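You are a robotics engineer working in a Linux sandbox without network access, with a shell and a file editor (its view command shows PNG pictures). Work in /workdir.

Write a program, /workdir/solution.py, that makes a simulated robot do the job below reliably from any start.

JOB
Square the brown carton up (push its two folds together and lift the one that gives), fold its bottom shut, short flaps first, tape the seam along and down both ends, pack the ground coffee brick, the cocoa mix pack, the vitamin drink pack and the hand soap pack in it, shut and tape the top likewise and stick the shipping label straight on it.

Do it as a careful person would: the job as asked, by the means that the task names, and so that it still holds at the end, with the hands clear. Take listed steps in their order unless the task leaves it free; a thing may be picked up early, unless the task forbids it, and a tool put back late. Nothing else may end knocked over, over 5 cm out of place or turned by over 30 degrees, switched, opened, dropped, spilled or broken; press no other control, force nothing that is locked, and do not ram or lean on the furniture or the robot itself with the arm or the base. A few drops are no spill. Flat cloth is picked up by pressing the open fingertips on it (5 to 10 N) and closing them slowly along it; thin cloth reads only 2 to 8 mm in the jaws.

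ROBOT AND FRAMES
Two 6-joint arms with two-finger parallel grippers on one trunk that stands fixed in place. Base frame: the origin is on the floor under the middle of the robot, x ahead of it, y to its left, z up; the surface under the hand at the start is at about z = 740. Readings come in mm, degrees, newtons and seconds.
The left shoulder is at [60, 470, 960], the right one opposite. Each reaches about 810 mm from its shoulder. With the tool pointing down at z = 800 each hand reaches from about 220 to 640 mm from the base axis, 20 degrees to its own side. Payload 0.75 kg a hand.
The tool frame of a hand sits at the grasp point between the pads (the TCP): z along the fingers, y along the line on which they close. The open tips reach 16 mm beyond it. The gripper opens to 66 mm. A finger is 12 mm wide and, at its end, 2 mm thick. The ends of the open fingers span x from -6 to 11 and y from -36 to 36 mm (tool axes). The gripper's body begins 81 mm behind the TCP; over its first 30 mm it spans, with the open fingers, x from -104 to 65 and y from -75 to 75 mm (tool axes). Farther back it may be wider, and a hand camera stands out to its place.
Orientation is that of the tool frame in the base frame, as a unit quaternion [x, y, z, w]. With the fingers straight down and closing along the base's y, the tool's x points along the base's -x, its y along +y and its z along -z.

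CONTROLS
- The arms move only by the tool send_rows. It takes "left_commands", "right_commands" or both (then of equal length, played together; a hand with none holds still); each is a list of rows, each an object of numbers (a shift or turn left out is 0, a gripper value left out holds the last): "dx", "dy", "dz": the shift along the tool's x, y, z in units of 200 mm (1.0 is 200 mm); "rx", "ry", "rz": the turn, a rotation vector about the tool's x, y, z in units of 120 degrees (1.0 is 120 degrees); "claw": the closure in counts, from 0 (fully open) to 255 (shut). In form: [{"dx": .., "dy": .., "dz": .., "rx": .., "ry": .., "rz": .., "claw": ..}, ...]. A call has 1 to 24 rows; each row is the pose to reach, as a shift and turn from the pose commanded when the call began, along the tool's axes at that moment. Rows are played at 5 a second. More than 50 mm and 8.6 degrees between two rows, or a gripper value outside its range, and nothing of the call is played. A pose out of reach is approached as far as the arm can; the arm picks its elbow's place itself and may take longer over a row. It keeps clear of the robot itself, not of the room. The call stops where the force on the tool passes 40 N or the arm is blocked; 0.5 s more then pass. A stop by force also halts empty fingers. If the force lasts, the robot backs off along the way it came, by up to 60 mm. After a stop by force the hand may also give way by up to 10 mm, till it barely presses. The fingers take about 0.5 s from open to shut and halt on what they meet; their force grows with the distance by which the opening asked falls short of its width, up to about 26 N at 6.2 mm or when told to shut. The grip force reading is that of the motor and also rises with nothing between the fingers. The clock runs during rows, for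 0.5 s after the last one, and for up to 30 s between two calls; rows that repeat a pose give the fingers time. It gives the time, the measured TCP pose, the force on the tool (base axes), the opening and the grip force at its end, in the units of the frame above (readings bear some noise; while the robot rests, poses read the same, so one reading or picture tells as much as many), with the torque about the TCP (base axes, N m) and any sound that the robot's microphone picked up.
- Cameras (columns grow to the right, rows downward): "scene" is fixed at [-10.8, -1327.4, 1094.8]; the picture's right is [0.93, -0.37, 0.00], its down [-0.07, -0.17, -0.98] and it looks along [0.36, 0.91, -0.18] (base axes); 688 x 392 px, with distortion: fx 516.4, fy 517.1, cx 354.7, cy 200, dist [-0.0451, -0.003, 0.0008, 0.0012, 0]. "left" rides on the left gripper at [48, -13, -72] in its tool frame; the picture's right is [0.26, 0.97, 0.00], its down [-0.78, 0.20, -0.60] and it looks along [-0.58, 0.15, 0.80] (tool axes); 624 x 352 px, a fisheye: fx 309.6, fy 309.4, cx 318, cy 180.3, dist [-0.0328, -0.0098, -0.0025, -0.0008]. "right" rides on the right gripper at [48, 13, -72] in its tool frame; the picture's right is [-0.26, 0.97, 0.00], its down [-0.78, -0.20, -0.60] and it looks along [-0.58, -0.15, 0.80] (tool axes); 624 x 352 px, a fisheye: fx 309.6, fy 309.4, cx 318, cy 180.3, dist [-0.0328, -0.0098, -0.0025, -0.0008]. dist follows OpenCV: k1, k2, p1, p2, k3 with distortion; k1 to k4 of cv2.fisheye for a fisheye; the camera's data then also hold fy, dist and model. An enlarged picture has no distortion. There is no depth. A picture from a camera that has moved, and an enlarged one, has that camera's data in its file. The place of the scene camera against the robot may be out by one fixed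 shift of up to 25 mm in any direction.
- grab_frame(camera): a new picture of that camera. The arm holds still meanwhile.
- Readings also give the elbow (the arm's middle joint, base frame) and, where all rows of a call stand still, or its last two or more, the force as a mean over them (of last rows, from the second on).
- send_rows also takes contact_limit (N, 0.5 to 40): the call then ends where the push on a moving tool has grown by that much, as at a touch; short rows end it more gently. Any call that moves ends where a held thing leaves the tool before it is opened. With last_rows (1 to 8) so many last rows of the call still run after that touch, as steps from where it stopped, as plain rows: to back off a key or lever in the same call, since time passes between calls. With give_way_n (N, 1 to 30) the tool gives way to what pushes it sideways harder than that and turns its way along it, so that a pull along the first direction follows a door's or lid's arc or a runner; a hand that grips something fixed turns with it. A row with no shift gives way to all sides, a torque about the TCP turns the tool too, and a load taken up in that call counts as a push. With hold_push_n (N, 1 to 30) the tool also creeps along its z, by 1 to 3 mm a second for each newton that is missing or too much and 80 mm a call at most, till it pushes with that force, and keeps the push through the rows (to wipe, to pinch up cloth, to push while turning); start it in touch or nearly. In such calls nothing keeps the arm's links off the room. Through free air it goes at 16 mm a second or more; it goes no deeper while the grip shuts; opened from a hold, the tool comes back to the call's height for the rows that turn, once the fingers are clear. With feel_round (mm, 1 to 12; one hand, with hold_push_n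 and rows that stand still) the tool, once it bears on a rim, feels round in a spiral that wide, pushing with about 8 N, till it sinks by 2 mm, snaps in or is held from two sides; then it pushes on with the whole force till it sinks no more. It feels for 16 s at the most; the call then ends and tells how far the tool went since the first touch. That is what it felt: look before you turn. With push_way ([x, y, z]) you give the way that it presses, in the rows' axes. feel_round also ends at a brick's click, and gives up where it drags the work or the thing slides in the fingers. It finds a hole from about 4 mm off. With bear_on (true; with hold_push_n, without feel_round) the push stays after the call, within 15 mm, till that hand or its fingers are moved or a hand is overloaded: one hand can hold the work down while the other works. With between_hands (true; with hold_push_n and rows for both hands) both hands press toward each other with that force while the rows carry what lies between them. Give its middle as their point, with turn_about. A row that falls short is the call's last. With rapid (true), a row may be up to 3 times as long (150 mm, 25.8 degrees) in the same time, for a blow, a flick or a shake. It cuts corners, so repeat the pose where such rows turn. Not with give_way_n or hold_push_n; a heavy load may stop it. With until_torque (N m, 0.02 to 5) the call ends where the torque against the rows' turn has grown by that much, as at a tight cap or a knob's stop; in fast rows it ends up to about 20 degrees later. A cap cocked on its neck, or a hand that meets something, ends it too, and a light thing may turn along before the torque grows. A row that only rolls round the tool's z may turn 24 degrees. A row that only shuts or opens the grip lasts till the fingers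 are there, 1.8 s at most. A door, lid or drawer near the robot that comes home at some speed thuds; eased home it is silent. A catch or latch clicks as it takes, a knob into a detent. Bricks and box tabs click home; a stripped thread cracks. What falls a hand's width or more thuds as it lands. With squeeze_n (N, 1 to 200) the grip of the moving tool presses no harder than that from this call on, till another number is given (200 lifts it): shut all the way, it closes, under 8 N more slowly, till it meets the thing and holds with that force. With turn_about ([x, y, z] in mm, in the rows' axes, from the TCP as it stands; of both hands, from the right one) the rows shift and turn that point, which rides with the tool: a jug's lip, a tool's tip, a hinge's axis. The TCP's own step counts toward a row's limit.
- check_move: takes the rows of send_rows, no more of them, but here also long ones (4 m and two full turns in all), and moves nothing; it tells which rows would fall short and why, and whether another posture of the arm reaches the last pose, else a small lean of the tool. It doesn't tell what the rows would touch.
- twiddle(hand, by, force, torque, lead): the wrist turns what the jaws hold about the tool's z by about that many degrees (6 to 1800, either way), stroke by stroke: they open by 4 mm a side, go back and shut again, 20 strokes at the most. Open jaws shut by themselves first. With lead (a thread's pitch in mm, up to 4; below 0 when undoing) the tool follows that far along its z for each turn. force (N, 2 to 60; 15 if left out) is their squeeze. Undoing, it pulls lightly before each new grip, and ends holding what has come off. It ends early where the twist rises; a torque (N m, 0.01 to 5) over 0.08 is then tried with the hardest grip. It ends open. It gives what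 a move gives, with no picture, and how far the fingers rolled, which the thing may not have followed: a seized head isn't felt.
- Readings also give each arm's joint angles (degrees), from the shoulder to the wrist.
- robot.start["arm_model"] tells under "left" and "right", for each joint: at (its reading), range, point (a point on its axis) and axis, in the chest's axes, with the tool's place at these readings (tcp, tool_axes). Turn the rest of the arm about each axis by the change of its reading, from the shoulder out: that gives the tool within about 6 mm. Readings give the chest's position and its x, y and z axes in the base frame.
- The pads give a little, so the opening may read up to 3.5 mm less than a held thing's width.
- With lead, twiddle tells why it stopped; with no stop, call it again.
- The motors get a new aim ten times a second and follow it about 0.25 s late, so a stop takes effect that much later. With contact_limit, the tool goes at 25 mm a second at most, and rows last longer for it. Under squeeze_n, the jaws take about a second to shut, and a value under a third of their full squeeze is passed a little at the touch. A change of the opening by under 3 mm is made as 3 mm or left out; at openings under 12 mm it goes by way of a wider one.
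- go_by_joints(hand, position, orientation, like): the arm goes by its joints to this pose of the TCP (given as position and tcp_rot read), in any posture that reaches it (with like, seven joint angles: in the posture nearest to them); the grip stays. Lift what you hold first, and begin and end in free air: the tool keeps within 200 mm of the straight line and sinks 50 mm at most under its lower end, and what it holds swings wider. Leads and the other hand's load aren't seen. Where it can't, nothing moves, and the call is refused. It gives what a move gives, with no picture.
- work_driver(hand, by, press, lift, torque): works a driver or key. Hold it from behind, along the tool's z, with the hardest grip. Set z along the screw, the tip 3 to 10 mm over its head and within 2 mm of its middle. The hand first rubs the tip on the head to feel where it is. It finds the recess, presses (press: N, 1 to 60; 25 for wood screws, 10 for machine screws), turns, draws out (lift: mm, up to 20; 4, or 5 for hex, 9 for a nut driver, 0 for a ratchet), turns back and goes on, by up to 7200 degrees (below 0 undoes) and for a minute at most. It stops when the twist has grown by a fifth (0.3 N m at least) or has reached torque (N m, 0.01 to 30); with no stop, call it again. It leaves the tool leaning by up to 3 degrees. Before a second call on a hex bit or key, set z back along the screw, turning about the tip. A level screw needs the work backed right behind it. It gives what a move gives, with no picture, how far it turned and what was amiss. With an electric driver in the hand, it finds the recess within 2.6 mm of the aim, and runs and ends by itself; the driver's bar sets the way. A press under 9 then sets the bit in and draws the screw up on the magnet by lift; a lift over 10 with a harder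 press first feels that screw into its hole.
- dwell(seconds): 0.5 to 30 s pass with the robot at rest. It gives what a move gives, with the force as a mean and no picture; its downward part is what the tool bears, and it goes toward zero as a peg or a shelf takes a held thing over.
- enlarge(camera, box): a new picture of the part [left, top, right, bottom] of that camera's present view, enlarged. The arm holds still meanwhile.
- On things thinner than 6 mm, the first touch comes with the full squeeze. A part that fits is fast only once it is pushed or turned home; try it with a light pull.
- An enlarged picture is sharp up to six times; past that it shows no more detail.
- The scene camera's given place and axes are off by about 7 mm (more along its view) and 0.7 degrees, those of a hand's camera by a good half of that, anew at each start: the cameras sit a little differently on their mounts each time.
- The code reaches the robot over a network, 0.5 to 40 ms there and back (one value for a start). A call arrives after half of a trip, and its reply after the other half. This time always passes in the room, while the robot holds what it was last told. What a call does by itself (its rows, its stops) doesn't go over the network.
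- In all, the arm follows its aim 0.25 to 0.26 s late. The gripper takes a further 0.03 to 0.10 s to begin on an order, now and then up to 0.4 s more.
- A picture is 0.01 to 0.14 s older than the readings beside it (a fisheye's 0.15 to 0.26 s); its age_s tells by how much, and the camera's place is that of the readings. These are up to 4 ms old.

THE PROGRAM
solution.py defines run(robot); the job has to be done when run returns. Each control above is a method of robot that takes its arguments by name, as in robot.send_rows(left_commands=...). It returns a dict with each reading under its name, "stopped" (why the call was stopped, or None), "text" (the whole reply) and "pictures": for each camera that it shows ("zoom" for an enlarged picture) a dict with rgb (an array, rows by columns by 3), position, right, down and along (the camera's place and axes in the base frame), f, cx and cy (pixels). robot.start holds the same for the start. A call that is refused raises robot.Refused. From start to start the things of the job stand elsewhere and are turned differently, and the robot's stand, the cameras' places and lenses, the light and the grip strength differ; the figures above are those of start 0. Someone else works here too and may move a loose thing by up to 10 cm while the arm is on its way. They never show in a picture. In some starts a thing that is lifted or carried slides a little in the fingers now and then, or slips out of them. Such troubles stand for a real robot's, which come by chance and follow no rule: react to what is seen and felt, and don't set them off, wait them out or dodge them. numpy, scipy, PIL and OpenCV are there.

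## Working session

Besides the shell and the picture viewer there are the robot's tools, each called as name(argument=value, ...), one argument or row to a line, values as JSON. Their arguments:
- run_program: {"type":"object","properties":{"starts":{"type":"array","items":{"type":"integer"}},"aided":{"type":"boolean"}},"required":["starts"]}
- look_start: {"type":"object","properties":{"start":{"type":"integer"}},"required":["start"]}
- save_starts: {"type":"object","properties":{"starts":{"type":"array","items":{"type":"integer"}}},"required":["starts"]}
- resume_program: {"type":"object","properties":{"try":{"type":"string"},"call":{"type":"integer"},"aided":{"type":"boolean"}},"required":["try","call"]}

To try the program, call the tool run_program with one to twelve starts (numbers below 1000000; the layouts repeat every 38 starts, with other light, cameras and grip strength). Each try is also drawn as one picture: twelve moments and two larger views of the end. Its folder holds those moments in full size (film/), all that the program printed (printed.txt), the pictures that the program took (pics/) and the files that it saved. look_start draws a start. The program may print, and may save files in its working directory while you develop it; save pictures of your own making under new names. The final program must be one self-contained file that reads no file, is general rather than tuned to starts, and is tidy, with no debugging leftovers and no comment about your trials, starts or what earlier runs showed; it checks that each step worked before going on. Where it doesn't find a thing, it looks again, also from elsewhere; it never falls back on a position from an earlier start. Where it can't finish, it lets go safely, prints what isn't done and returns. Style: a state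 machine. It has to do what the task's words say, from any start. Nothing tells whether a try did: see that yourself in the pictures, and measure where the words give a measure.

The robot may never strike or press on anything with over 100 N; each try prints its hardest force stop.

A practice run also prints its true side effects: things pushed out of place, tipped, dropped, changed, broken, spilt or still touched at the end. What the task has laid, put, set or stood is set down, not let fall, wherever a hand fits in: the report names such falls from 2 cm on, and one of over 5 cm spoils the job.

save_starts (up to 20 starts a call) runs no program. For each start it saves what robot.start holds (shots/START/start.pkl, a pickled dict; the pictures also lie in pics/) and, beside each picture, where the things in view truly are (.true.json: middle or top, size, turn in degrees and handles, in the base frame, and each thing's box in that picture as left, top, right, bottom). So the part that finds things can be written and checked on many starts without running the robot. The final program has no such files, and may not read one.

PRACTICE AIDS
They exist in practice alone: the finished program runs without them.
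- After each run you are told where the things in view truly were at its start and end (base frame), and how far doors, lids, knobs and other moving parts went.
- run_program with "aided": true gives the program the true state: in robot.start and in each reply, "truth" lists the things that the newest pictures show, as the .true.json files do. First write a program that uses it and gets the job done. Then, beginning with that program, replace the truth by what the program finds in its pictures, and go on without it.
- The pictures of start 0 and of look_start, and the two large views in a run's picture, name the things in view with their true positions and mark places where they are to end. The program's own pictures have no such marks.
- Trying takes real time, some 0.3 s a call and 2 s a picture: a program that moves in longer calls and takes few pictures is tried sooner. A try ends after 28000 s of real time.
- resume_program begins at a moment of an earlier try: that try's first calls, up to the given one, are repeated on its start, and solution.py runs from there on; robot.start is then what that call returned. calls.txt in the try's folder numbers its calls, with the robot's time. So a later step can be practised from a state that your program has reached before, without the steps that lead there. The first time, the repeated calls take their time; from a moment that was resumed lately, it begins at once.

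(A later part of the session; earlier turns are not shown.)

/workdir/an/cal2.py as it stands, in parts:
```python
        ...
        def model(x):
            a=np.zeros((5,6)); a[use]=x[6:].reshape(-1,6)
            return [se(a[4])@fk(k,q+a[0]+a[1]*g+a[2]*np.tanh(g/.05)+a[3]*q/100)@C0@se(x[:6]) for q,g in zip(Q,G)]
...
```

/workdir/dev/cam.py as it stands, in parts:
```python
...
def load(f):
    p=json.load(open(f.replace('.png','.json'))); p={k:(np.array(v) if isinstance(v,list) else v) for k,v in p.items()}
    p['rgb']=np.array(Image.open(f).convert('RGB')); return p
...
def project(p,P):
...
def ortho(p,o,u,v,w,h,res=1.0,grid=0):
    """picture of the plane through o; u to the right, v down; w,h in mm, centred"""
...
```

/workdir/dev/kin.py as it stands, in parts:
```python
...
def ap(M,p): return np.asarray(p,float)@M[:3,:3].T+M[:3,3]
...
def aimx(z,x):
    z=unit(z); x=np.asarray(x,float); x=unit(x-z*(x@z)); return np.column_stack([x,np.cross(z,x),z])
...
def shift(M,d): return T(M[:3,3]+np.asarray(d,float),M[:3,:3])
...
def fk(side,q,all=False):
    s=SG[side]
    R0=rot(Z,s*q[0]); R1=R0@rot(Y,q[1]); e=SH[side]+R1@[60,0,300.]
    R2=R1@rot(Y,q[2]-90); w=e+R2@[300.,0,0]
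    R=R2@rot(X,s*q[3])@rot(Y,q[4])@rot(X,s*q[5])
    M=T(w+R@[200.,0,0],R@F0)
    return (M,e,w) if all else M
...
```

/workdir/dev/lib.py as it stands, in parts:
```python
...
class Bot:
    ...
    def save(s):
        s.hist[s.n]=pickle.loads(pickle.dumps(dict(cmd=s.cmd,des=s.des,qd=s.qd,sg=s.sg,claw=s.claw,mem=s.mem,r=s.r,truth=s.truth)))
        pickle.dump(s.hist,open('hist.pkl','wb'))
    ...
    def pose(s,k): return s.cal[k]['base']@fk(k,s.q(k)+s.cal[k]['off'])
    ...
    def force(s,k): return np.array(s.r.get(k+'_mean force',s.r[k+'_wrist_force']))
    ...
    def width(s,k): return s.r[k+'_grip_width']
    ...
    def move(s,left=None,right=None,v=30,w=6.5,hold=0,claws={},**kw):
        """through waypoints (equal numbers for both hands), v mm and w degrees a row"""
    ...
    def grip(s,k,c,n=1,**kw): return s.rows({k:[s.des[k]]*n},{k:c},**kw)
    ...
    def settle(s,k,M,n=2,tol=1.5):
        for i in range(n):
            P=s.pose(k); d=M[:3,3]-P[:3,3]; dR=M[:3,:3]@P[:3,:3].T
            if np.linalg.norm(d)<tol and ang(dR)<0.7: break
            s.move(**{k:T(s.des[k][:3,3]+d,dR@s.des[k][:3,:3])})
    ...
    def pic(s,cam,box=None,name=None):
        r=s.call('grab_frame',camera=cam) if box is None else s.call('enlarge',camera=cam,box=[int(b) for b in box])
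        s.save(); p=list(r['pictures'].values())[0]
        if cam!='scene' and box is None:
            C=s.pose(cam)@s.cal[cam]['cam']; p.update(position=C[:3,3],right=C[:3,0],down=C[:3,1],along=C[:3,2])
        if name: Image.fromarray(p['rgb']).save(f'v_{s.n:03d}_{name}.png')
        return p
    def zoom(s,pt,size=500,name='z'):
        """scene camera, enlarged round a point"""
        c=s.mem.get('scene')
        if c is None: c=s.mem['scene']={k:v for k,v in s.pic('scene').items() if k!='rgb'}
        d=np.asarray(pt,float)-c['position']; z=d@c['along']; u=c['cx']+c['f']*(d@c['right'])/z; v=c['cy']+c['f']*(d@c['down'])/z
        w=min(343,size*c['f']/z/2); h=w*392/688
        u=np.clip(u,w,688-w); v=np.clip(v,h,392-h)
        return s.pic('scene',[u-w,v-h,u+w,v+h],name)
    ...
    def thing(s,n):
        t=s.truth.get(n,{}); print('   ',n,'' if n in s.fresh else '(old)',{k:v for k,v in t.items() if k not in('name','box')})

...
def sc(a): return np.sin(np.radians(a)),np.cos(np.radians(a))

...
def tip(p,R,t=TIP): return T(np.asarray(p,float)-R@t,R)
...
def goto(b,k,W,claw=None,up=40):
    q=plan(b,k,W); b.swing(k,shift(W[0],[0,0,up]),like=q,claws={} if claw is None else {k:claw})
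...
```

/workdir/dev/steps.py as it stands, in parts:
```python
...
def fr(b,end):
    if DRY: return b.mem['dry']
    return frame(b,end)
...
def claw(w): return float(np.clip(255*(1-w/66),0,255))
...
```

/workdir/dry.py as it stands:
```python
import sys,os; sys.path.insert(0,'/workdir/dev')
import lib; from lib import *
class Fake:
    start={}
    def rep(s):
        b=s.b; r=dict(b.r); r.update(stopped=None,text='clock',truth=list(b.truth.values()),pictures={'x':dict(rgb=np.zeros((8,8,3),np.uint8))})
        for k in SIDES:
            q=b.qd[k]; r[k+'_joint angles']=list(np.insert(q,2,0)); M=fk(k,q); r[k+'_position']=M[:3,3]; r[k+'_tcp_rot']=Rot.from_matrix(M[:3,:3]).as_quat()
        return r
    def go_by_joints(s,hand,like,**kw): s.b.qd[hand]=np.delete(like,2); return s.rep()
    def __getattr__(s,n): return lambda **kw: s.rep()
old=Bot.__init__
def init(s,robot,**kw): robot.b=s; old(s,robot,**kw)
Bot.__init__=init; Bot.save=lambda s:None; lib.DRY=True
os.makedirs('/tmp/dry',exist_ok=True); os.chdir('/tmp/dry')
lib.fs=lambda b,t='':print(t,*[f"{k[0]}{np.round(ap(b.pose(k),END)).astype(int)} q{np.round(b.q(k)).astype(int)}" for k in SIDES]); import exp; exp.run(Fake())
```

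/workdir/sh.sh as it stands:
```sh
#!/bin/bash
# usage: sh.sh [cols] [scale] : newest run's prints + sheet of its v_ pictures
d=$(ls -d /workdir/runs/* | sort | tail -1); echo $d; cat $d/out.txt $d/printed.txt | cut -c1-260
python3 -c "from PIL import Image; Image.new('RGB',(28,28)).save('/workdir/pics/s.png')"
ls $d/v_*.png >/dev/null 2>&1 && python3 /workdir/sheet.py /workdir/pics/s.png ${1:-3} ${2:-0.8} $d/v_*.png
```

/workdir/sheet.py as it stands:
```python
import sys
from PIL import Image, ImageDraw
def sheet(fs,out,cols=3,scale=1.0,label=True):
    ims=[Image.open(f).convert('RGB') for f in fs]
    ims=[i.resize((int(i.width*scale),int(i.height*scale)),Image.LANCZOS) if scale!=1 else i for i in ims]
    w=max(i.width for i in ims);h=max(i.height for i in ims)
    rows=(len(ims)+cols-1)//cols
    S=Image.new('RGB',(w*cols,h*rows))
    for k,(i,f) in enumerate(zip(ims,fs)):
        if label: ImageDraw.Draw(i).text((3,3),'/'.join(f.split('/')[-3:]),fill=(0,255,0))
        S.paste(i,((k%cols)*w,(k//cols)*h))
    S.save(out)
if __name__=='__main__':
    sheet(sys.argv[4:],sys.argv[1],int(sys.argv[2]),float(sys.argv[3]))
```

View /workdir/pics/s.png

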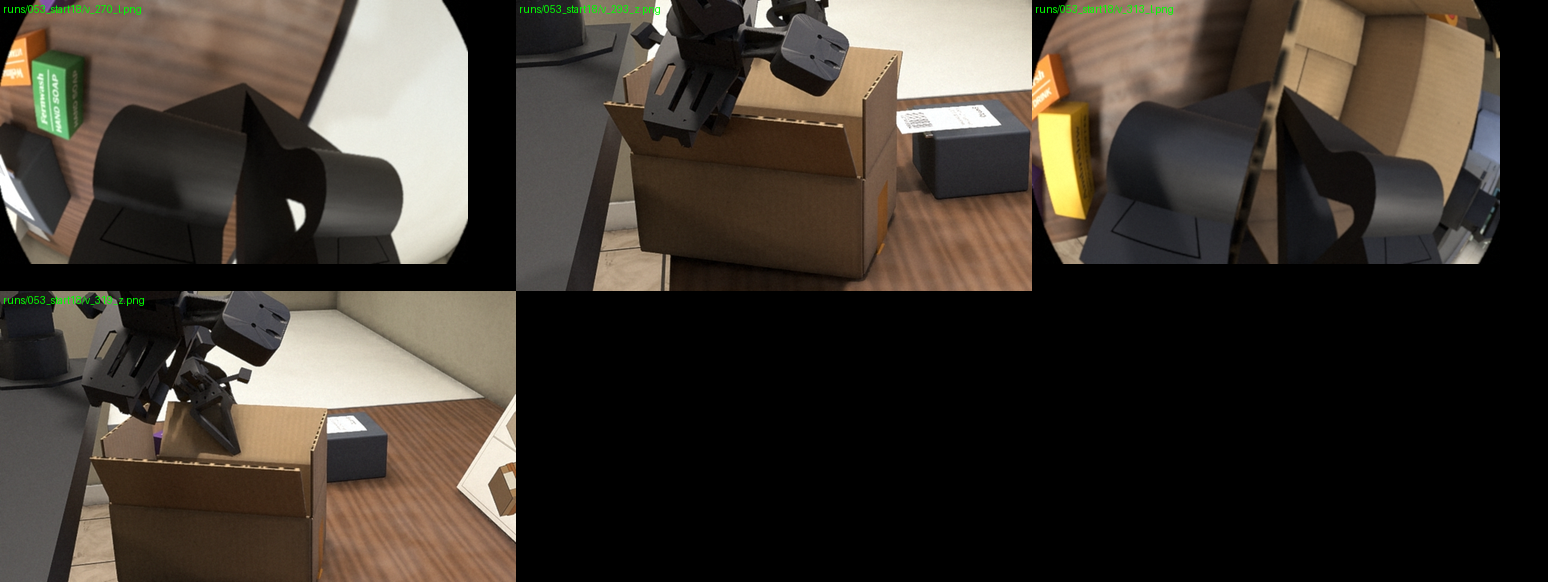

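```bash
cd /workdir
cat > an/tables.py <<'E'
import sys; sys.path.insert(0,'dev')
from cam import *
import glob
ims=[]
for n in range(0,20):
    p=load(glob.glob(f'shots/{n}/pics/*scene.png')[0])
    im=ortho(p,[500,-100,740],[0,-1,0],[-1,0,0],1600,900,4.0,grid=200)
    cv2.putText(im,str(n),(3,40),0,0.8,(255,255,0),2); ims.append(im)
Image.fromarray(np.vstack([np.hstack(ims[i:i+4]) for i in range(0,20,4)])).save('pics/s.png')
E
python3 an/tables.py
```

```text
(no output)
```

View /workdir/pics/s.png

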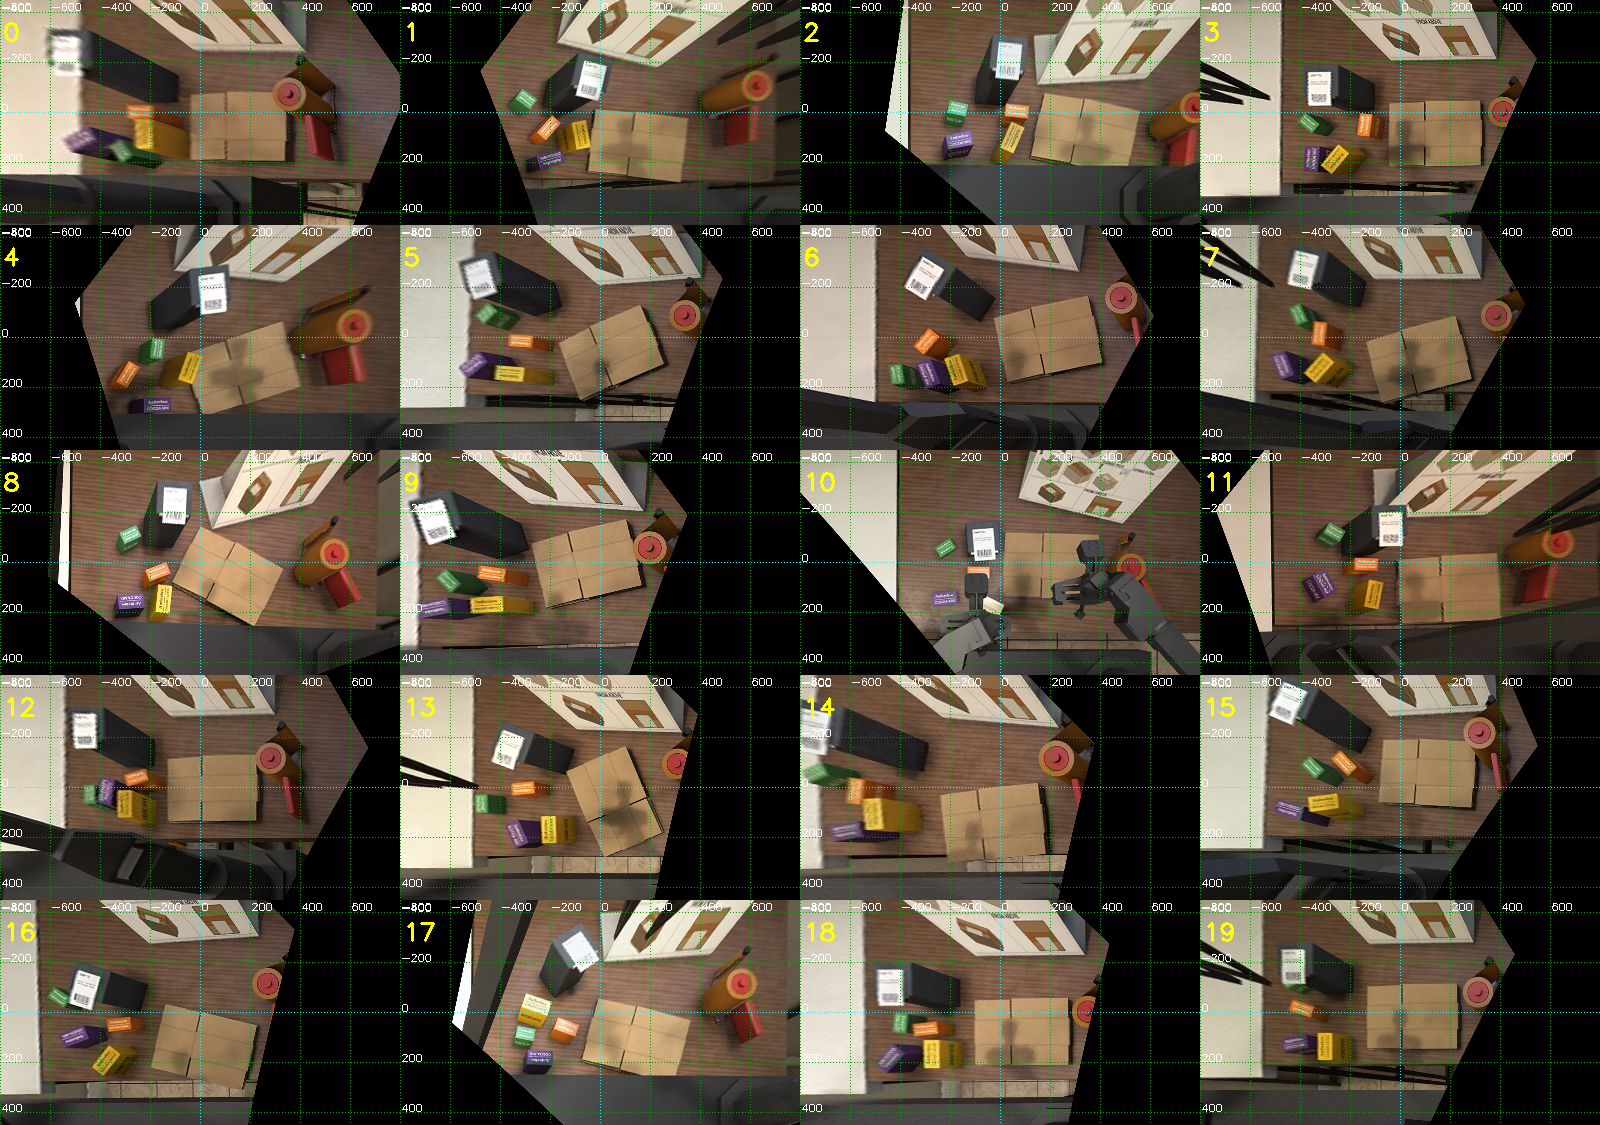

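```bash
cd /workdir; python3 sheet.py pics/s.png 2 1 shots/10/pics/*scene.png shots/2/pics/*scene.png shots/9/pics/*scene.png shots/11/pics/*scene.png; for n in 10 2 9 11; do python3 -c "
import json,glob; p=json.load(open([f for f in glob.glob('shots/$n/pics/*scene.json')][0])); print(p['position'],p['along'])"; done
```

```text
[304.8, 99.7, 1696.0] [0.2127, -0.2584, -0.9423]
[-228.7, 334.3, 1218.0] [0.6913, -0.5967, -0.4075]
[211.3, -750.9, 1072.7] [0.3327, 0.904, -0.2686]
[14.0, 1006.3, 1327.2] [0.2898, -0.8596, -0.4209]
```

View /workdir/pics/s.png

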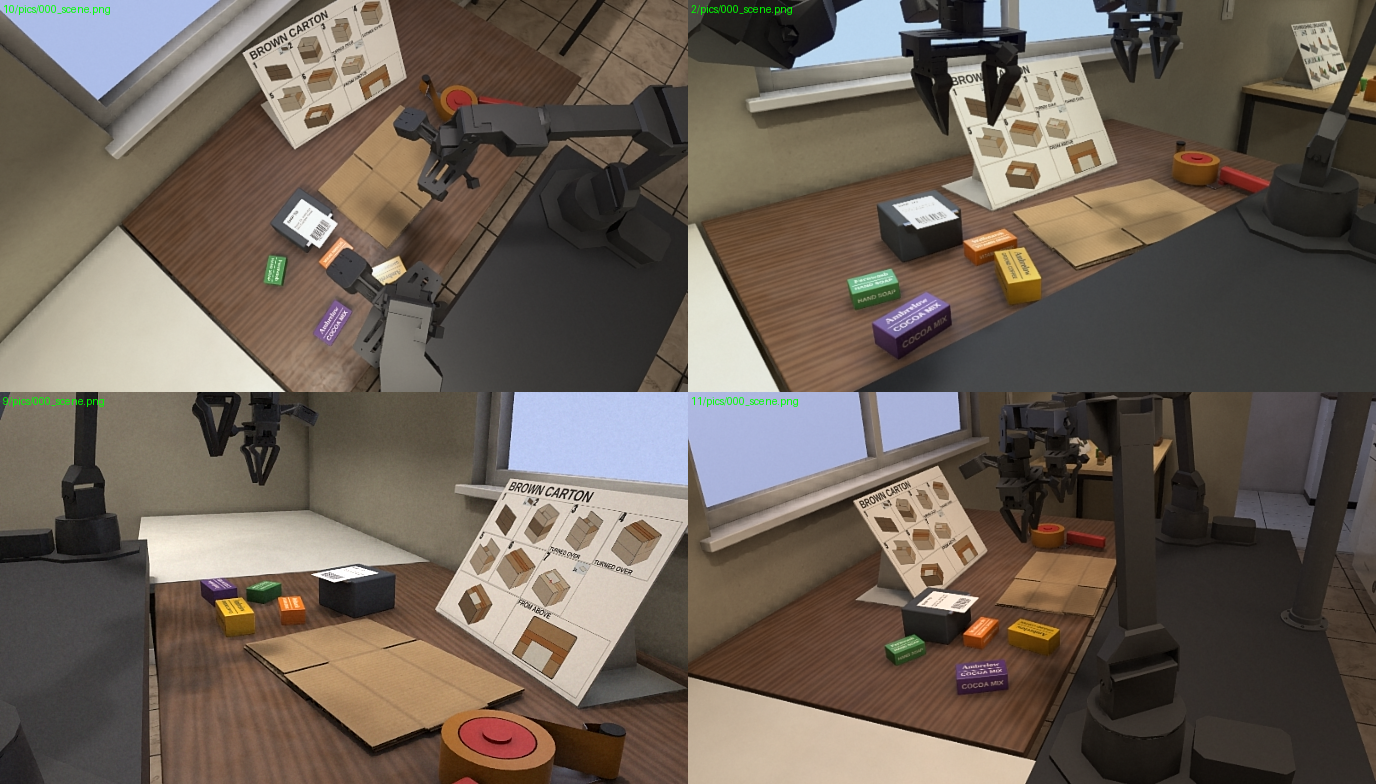

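```bash
cd /workdir
cat > dev/exp.py <<'E'
from steps import *
def run(robot):
    b=Bot(robot,cal=18,resume=('050_start18',219)); b.verb=260; k='right'; l='left'
    b.mem['dry']=b.mem['F']
    b.move(right=shift(b.des[k],[100,-250,20]),v=25); b.pic('scene'); b.thing('shipping label'); b.thing('label feeder')
    t=b.truth['shipping label']; c=np.array(t['centre']); e=X; s,co=sc(28)
    G=tip(c-38*e,aimx(co*e-s*Z,-np.cross(Z,e)),END)
    W=[shift(G@T([0,0,-40]),100*Z),G@T([0,0,-40]),G,shift(G,-20*e+5*Z),shift(G,-40*e+40*Z),shift(G,-60*e+170*Z)]
    goto(b,l,W,claw(30),0); b.move(left=W[1],v=15); settle(b,left=W[1]); b.pic(l,name='l'); b.move(left=W[2],v=8); settle(b,left=W[2]); b.zoom(c,260)
    b.grip(l,255,2); b.zoom(c,260); print(b.width(l)); b.thing('shipping label')
    for M in W[3:]:
        b.move(left=M,v=8); b.zoom(ap(M,[0,0,40]),300); print(b.force(l),b.width(l)); b.thing('shipping label')
    b.pic(l,name='l'); b.thing('label feeder')
E
python3 dry.py 2>&1 | grep -v -E "settle|grip|lifted|in hand|down|aimed|centre"
```

```text
   plan left (27, 4, array([ 59,  25,  99, 102, -51,  24]), array([ 61,  18,  99, 108, -55,  17]))
0.0
[ 4.6 -3.4  0.1] 0.0
[ 4.6 -3.4  0.1] 0.0
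[ 4.6 -3.4  0.1] 0.0
```

resume_program(
  try="050_start18",
  call=219,
  aided=true,
)

```text
start 18: the program ran to its end; ended at 306 s after 20 calls; force stops 2, the hardest at 40 N; side effects: wj label is still touched; wj gun is still touched; picture: runs/054_start18/film.png
truly, at the start (base frame, mm): brown carton middle [420.0, -135.0, 742.0], turned -90.0 degrees; ground coffee brick middle [335.0, 60.0, 760.0], turned 0.0 degrees; brown carton inside top [375.0, -135.0, 818.0], turned -90.0 degrees; cocoa mix pack middle [321.0, 220.0, 758.0], turned 137.0 degrees; vitamin drink pack middle [428.0, 107.0, 755.0], turned -84.0 degrees; hand soap pack middle [451.0, 198.0, 755.0], turned 174.0 degrees; shipping label middle [545.0, 100.0, 815.0], turned -90.0 degrees; brown carton front bottom flap middle [331.0, -135.0, 742.0], turned to 0.0 degrees (shut 90.0, open 0.0); brown carton left bottom flap middle [335.0, -100.0, 748.0], turned to 0.0 degrees (shut 90.0, open 0.0); label feeder middle [571.0, 100.0, 777.0], turned -90.0 degrees; brown carton left wall middle [420.0, -100.0, 748.0], turned to 2.0 degrees (shut 90.0, open 0.0); brown carton back bottom flap middle [331.0, -285.0, 751.0], turned to 0.0 degrees (shut 90.0, open 0.0); brown carton back wall middle [420.0, -285.0, 751.0], turned to 178.0 degrees (shut 90.0, open 0.0); brown carton right bottom flap middle [335.0, -320.0, 744.0], turned to -0.0 degrees (shut 90.0, open 0.0); brown carton left top flap middle [505.0, -100.0, 748.0], turned to 0.0 degrees (shut 90.0, open 0.0); brown carton front top flap middle [509.0, -135.0, 742.0], turned to 0.0 degrees (shut 90.0, open 0.0)
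truly, at the end (base frame, mm): brown carton middle [396.0, -35.0, 866.0], turned 173.0 degrees; ground coffee brick middle [335.0, 60.0, 760.0], turned 0.0 degrees; brown carton inside top [387.0, -111.0, 911.0], turned 173.0 degrees; cocoa mix pack middle [321.0, 220.0, 758.0], turned 137.0 degrees; vitamin drink pack middle [419.0, 130.0, 755.0], turned -85.0 degrees; hand soap pack middle [451.0, 198.0, 755.0], turned 174.0 degrees; shipping label middle [484.0, 94.0, 946.0], turned -92.0 degrees; red tape gun middle [255.0, -397.0, 1113.0], turned -9.0 degrees; brown carton front bottom flap middle [391.0, -72.0, 917.0], turned to 90.3 degrees (shut 90.0, open 0.0); brown carton left bottom flap middle [457.0, -118.0, 913.0], turned to 90.0 degrees (shut 90.0, open 0.0); label feeder middle [582.0, 96.0, 777.0], turned -86.0 degrees; brown carton front top flap middle [396.0, -34.0, 778.0], turned to -0.9 degrees (shut 90.0, open 0.0); brown carton right bottom flap middle [310.0, -103.0, 913.0], turned to 90.0 degrees (shut 90.0, open 0.0); brown carton left wall middle [494.0, -124.0, 866.0], turned to 87.5 degrees (shut 90.0, open 0.0); brown carton back bottom flap middle [376.0, -148.0, 917.0], turned to 90.0 degrees (shut 90.0, open 0.0); brown carton right wall middle [272.0, -97.0, 866.0], turned to 87.5 degrees (shut 90.0, open 0.0)
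truly, parts that move: brown carton front bottom flap turns from 90 (shut) to 0 (open) degrees: 0 at the start, 0 to 90.3 on the way, 90.3 at the end; brown carton left bottom flap turns from 90 (shut) to 0 (open) degrees: 0 at the start, 0 to 90 on the way, 90 at the end; brown carton left wall turns from 90 (shut) to 0 (open) degrees: 2 at the start, 2 to 87.5 on the way, 87.5 at the end; brown carton back bottom flap turns from 90 (shut) to 0 (open) degrees: 0 at the start, 0 to 90 on the way, 90 at the end; brown carton back wall turns from 90 (shut) to 0 (open) degrees: 178 at the start, 92.5 to 178 on the way, 92.5 at the end; brown carton right bottom flap turns from 90 (shut) to 0 (open) degrees: -0 at the start, -0 to 90 on the way, 90 at the end; brown carton left top flap turns from 90 (shut) to 0 (open) degrees: 0 at the start, 0 to 0 on the way, -0 at the end; brown carton front top flap turns from 90 (shut) to 0 (open) degrees: 0 at the start, -0.9 to 0 on the way, -0.9 at the end
```

```bash
cd /workdir; ./sh.sh 3 0.75 | cut -c1-200
```

```text
/workdir/runs/054_start18
    shipping label  {'centre': [545.0, 100.0, 815.0], 'size': [76.0, 114.0, 0.0], 'yaw': -90.0, 'tilt': 0, 'foot_top_z': [814.0, 816.0]}
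    label feeder  {'centre': [571.0, 100.0, 777.0], 'size': [120.0, 118.0, 75.0], 'yaw': -90.0, 'tilt': 0, 'foot_top_z': [740.0, 815.0]}
   plan left (27, 4, array([ 59,  25,  99, 102, -51,  24]), array([ 61,  18,  99, 108, -55,  17]))
   settle 1 {'l': (array([ 1.1, -0.2,  9.7]), array([-0.5,  1.7, -0.8]))}
   ! 227 ['stopped in row 5 (left hand): the force on the tool passed its limit at 40 N (the readings are from after the stop); the commanded pose is now the measured one']
   ! 228 ['stopped in row 1 (left hand): the force on the tool passed its limit at 40 N (the readings are from after the stop); the commanded pose is now the measured one']
   settle 1 {'l': (array([ 14.4,  15.9, -12.7]), array([-12.5, -16.7,  10.7]))}
4.8
    shipping label  {'centre': [556.0, 94.0, 819.0], 'size': [76.0, 114.0, 0.0], 'yaw': -86.0, 'tilt': 5, 'foot_top_z': [815.0, 823.0]}
[ 2.7 -3.1 -0.9] 0.0
    shipping label  {'centre': [534.0, 94.0, 830.0], 'size': [76.0, 114.0, 0.0], 'yaw': -84.0, 'tilt': 30, 'foot_top_z': [811.0, 849.0]}
[ 2.6 -3.3 -2.3] 0.0
    shipping label  {'centre': [514.0, 95.0, 834.0], 'size': [76.0, 114.0, 0.0], 'yaw': -86.0, 'tilt': 19, 'foot_top_z': [815.0, 854.0]}
[-0.6  0.6 -3. ] 0.0
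    shipping label  {'centre': [484.0, 94.0, 946.0], 'size': [76.0, 114.0, 0.0], 'yaw': -92.0, 'tilt': 42, 'foot_top_z': [907.0, 986.0]}
    label feeder  {'centre': [582.0, 96.0, 777.0], 'size': [120.0, 118.0, 75.0], 'yaw': -86.0, 'tilt': 0, 'foot_top_z': [740.0, 815.0]}
```

View /workdir/pics/s.png

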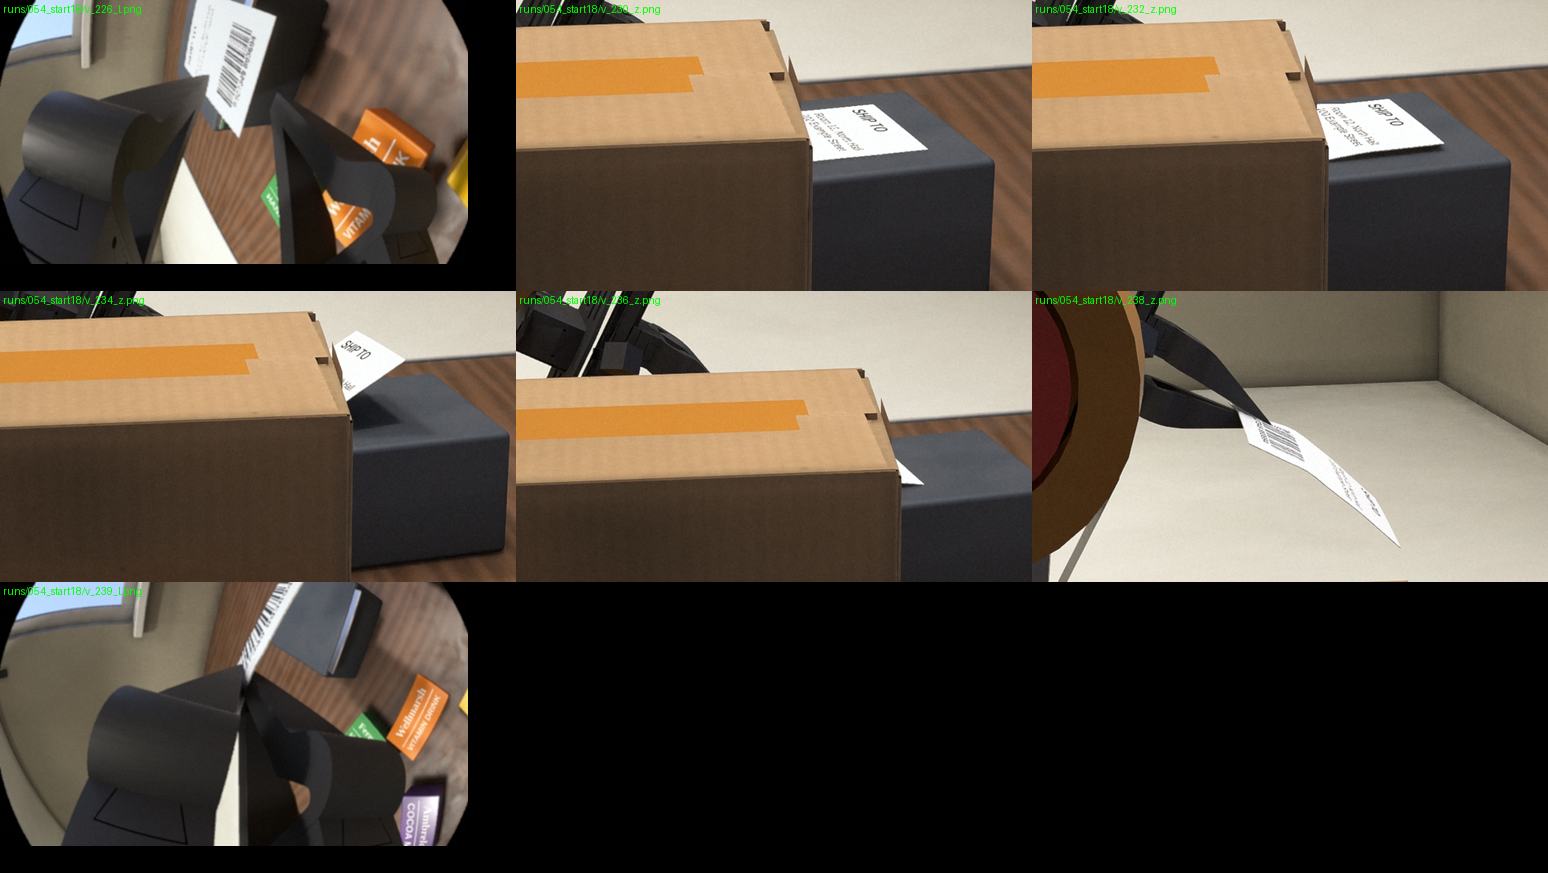

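```bash
cd /workdir; python3 - <<'E'
import pickle,sys,glob; sys.path.insert(0,'dev')
from lib import *
from cam import *
h=pickle.load(open('runs/054_start18/hist.pkl','rb')); cal=pickle.load(open('dev/cal18.pkl','rb'))['left']
for n in range(223,233):
    if n not in h: continue
    r=h[n]['r']; q=np.delete(np.array(r['left_joint angles']),2); P=cal['base']@fk('left',q+cal['off'])
    print(n,q,'tip',ap(P,END),'des',ap(h[n]['des']['left'],END),r['left_grip_width'],r['left_wrist_force'])
f=sorted(glob.glob('runs/054_start18/pics/*left.png'))[0]; p=load(f); r=h[226]['r']; q=np.delete(np.array(r['left_joint angles']),2); P=cal['base']@fk('left',q+cal['off']); C=P@cal['cam']
p.update(position=C[:3,3],right=C[:3,0],down=C[:3,1],along=C[:3,2])
S=3; im=cv2.resize(p['rgb'],None,fx=S,fy=S,interpolation=cv2.INTER_CUBIC)
def line(a,b,col): cv2.polylines(im,[((project(p,np.linspace(a,b,20))+.5)*S).astype(np.int32)],False,col,1)
def box(c,s,col):
    for z in (-1,1):
        Q=[np.array(c)+np.array(s)/2*[x,y,z] for x,y in ((-1,-1),(1,-1),(1,1),(-1,1))]
        for i in range(4): line(Q[i],Q[i-1],col); line(Q[i],Q[i]-z*np.array([0,0,s[2]]),col)
box([545,100,815],[114,76,0],(255,0,0)); box([571,100,777.5],[118,120,75],(0,255,0))
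Image.fromarray(im[:700,300:1500]).save('pics/s.png')
E
```

```text
223 [ 58.5  38.  100.7  90.5 -49.2  42. ] tip [471.5  99.1 829.2] des [471.7 100.  833.8] 30.0 [-0.8, 3.2, 1.6]
224 [ 58.5  37.9 101.1  90.5 -49.3  42. ] tip [470.6 101.1 828.3] des [471.7 100.  833.8] 30.0 [2.9, -3.7, -1.9]
225 [ 58.5  37.4 100.4  91.5 -49.2  40.5] tip [472.1  98.3 834.4] des [471.7 100.  833.8] 30.0 [-0.5, 0.1, -2.4]
226 [ 58.5  37.4 100.4  91.5 -49.2  40.5] tip [472.1  98.3 834.4] des [471.7 100.  833.8] 30.0 [-0.5, 0.1, -2.4]
227 [ 56.   40.8  95.7  89.5 -47.7  39.2] tip [498.6  92.8 828. ] des [498.6  92.8 828. ] 29.6 [-2.8, 0.6, 4.3]
228 [ 55.6  41.5  95.4  87.8 -47.   41.7] tip [502.1  90.7 824.5] des [502.1  90.7 824.5] 30.0 [2.8, -2.3, -0.9]
229 [ 52.1  43.3  96.8  83.4 -45.7  45.9] tip [519.5 116.7 804.3] des [507. 100. 815.] 30.0 [0.4, -0.6, 0.8]
230 [ 52.1  43.3  96.8  83.4 -45.7  45.9] tip [519.5 116.7 804.3] des [507. 100. 815.] 30.0 [0.4, -0.6, 0.8]
231 [ 52.   42.6  96.8  83.  -46.2  46. ] tip [522.2 116.6 813. ] des [507. 100. 815.] 4.8 [-7.8, 6.2, 16.1]
232 [ 52.   42.6  96.8  83.  -46.2  46. ] tip [522.2 116.6 813. ] des [507. 100. 815.] 4.8 [-7.8, 6.2, 16.1]
```

View /workdir/pics/s.png

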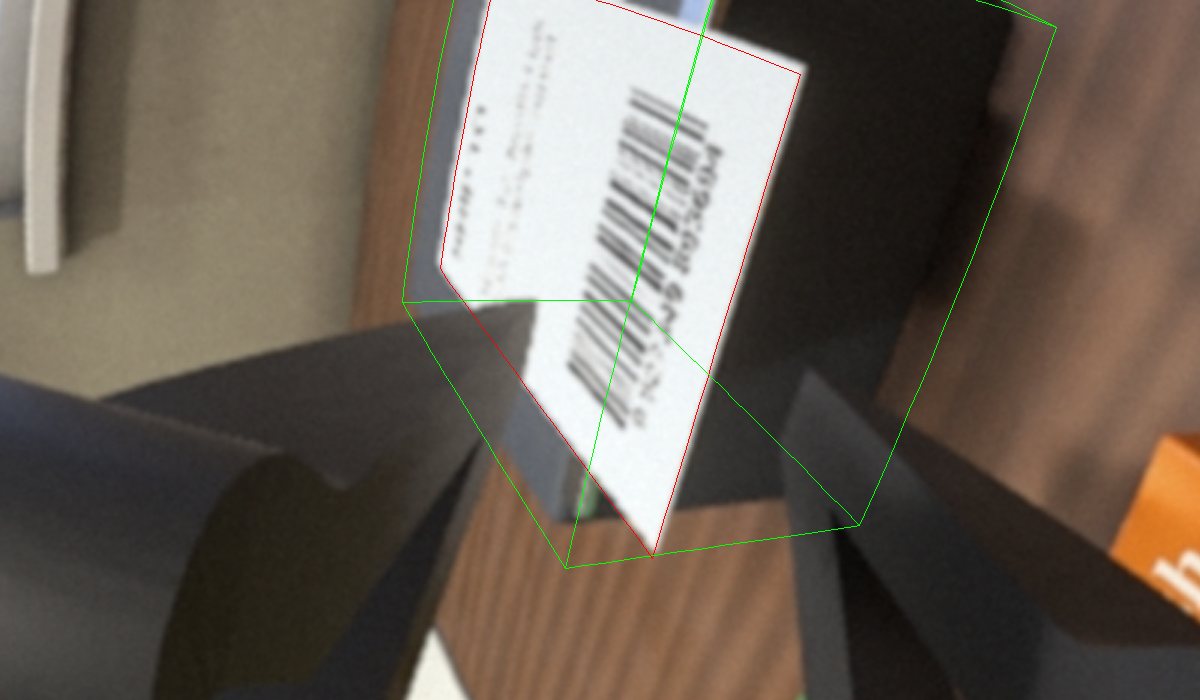

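```bash
cd /workdir
cat > dev/exp.py <<'E'
from steps import *
def run(robot):
    b=Bot(robot,cal=18,resume=('054_start18',239)); b.verb=260; k='right'; l='left'
    b.mem['dry']=b.mem['F']; b.mem['biasleft']=np.array([1,0,9.]); c,u,v=fr(b,'bottom'); c=c+2*Z+45*v
    def G(a,z,p): s,co=sc(p); return tip(c+a*u+z*Z,aimx(co*u-s*Z,-v),END)
    def rep(t,z=1):
        if z: b.zoom(c+20*Z,260)
        else: b.pic('scene')
        t_=b.truth['shipping label']; print(b.n,t,'tip',np.array([u,v,Z])@(ap(b.pose(l),END)-c),'F',b.force(l),'label',np.array([u,v,Z])@(t_['centre']-c),t_['yaw'],t_['tilt'],t_['foot_top_z'])
    b.move(left=G(-10,100,20),v=15); settle(b,left=G(-10,100,20)); rep('above')
    b.move(left=G(-10,70,20),v=6); rep('70')
    b.move(left=G(-10,55,20),v=4); rep('55')
    b.move(left=G(-20,40,20),v=4); rep('40')
    b.move(left=G(-28,22,20),v=4); rep('22')
    b.move(left=G(-32,6,20),v=4); rep('6')
    b.grip(l,claw(16),3); rep('open')
    b.move(left=G(-50,8,20),v=4); rep('back')
    b.move(left=G(-80,12,20),v=5); rep('back')
    b.move(left=G(-100,60,20),v=10); rep('away',0)
E
python3 dry.py 2>&1 | grep -v -E "settle|grip|lifted|in hand|down|aimed|centre" | tail -3
```

```text
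255 back tip [-49.    0.1  17. ] F [-0.6  0.6 -3. ] label [ 74.2 169.7  27. ] -92.0 43 [907.0, 986.0]
257 back tip [-79.    0.1  21. ] F [-0.6  0.6 -3. ] label [ 74.2 169.7  27. ] -92.0 43 [907.0, 986.0]
259 away tip [-99.    0.1  69. ] F [-0.6  0.6 -3. ] label [ 74.2 169.7  27. ] -92.0 43 [907.0, 986.0]
```

resume_program(
  try="054_start18",
  call=239,
  aided=true,
)

```text
start 18: the program ran to its end; ended at 328 s after 21 calls; force stops 2, the hardest at 40 N; side effects: wj gun is still touched; picture: runs/055_start18/film.png
truly, at the start (base frame, mm): brown carton middle [420.0, -135.0, 742.0], turned -90.0 degrees; ground coffee brick middle [335.0, 60.0, 760.0], turned 0.0 degrees; brown carton inside top [375.0, -135.0, 818.0], turned -90.0 degrees; cocoa mix pack middle [321.0, 220.0, 758.0], turned 137.0 degrees; vitamin drink pack middle [428.0, 107.0, 755.0], turned -84.0 degrees; hand soap pack middle [451.0, 198.0, 755.0], turned 174.0 degrees; shipping label middle [545.0, 100.0, 815.0], turned -90.0 degrees; brown carton front bottom flap middle [331.0, -135.0, 742.0], turned to 0.0 degrees (shut 90.0, open 0.0); brown carton left bottom flap middle [335.0, -100.0, 748.0], turned to 0.0 degrees (shut 90.0, open 0.0); label feeder middle [571.0, 100.0, 777.0], turned -90.0 degrees; brown carton left wall middle [420.0, -100.0, 748.0], turned to 2.0 degrees (shut 90.0, open 0.0); brown carton back bottom flap middle [331.0, -285.0, 751.0], turned to 0.0 degrees (shut 90.0, open 0.0); brown carton back wall middle [420.0, -285.0, 751.0], turned to 178.0 degrees (shut 90.0, open 0.0); brown carton right bottom flap middle [335.0, -320.0, 744.0], turned to -0.0 degrees (shut 90.0, open 0.0); brown carton left top flap middle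 [505.0, -100.0, 748.0], turned to 0.0 degrees (shut 90.0, open 0.0); brown carton front top flap middle [509.0, -135.0, 742.0], turned to 0.0 degrees (shut 90.0, open 0.0)
truly, at the end (base frame, mm): brown carton middle [358.0, -18.0, 866.0], turned -179.0 degrees; ground coffee brick middle [335.0, 60.0, 760.0], turned 0.0 degrees; brown carton inside top [359.0, -95.0, 911.0], turned -179.0 degrees; cocoa mix pack middle [321.0, 220.0, 758.0], turned 137.0 degrees; vitamin drink pack middle [419.0, 130.0, 755.0], turned -85.0 degrees; hand soap pack middle [451.0, 198.0, 755.0], turned 174.0 degrees; shipping label middle [359.0, -72.0, 920.0], turned -86.0 degrees; red tape gun middle [256.0, -397.0, 1113.0], turned -9.0 degrees; brown carton right bottom flap middle [282.0, -98.0, 913.0], turned to 90.0 degrees (shut 90.0, open 0.0); brown carton front bottom flap middle [359.0, -56.0, 917.0], turned to 90.3 degrees (shut 90.0, open 0.0); brown carton right wall middle [244.0, -97.0, 866.0], turned to 87.5 degrees (shut 90.0, open 0.0); brown carton back bottom flap middle [354.0, -134.0, 917.0], turned to 89.9 degrees (shut 90.0, open 0.0); brown carton left bottom flap middle [430.0, -92.0, 913.0], turned to 90.0 degrees (shut 90.0, open 0.0); brown carton back wall middle [354.0, -172.0, 866.0], turned to 92.5 degrees (shut 90.0, open 0.0); brown carton right top flap middle [244.0, -97.0, 782.0], turned to -0.0 degrees (shut 90.0, open 0.0); brown carton front top flap middle [358.0, -18.0, 778.0], turned to -0.5 degrees (shut 90.0, open 0.0)
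truly, parts that move: brown carton front bottom flap turns from 90 (shut) to 0 (open) degrees: 0 at the start, 0 to 90.3 on the way, 90.3 at the end; brown carton left bottom flap turns from 90 (shut) to 0 (open) degrees: 0 at the start, 0 to 90 on the way, 90 at the end; brown carton left wall turns from 90 (shut) to 0 (open) degrees: 2 at the start, 2 to 87.5 on the way, 87.5 at the end; brown carton back bottom flap turns from 90 (shut) to 0 (open) degrees: 0 at the start, 0 to 90 on the way, 89.9 at the end; brown carton back wall turns from 90 (shut) to 0 (open) degrees: 178 at the start, 92.5 to 178 on the way, 92.5 at the end; brown carton right bottom flap turns from 90 (shut) to 0 (open) degrees: -0 at the start, -0 to 90 on the way, 90 at the end; brown carton left top flap turns from 90 (shut) to 0 (open) degrees: 0 at the start, 0 to 0 on the way, -0 at the end; brown carton front top flap turns from 90 (shut) to 0 (open) degrees: 0 at the start, -0.9 to 0 on the way, -0.5 at the end
```

```bash
cd /workdir; ./sh.sh 3 0.75 | cut -c1-200
```

```text
/workdir/runs/055_start18
   settle 1 {'l': (array([2.6, 0.4, 1. ]), array([0. , 0.9, 0.6]))}
242 above tip [-9.9 -0.8 99.5] F [ 0.3 -1.4  2.4] label [ 17.  -21.3  74. ] -98.0 38 [958.0, 1028.0]
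244 70 tip [-9.3 -0.  70.6] F [-0.2 -1.8  0.6] label [ 17.  -21.3  46. ] -97.0 37 [931.0, 1000.0]
246 55 tip [-9.6  0.7 56.5] F [ 0.  -0.8  1.9] label [ 17.9 -20.2  33. ] -97.0 35 [919.0, 985.0]
248 40 tip [-19.1   1.5  43.3] F [ 0.6 -0.9  1.1] label [ 10.9 -21.   26. ] -95.0 28 [919.0, 971.0]
250 22 tip [-26.7   1.4  24. ] F [-0.2 -1.5  1.2] label [  7.  -21.5  17. ] -94.0 18 [919.0, 953.0]
252 6 tip [-30.4   1.6   8.2] F [ 1.3 -1.4  1.4] label [  4.  -21.9   9. ] -93.0 3 [919.0, 937.0]
254 open tip [-29.5   1.6  11.7] F [1.1 1.  5.7] label [  2.9 -21.    7. ] -93.0 0 [919.0, 933.0]
256 back tip [-45.9   2.7  12.6] F [ 1.8 -5.4  2.3] label [-12.5 -18.8   9. ] -92.0 3 [924.0, 931.0]
258 back tip [-77.9   3.   11.7] F [ 1.8 -6.5  0. ] label [-34.8  -9.4   8. ] -86.0 3 [924.0, 929.0]
260 away tip [-99.5   0.1  57.3] F [-0.3  1.1 -2. ] label [-28.7  -9.7   1. ] -86.0 0 [919.0, 920.0]
```

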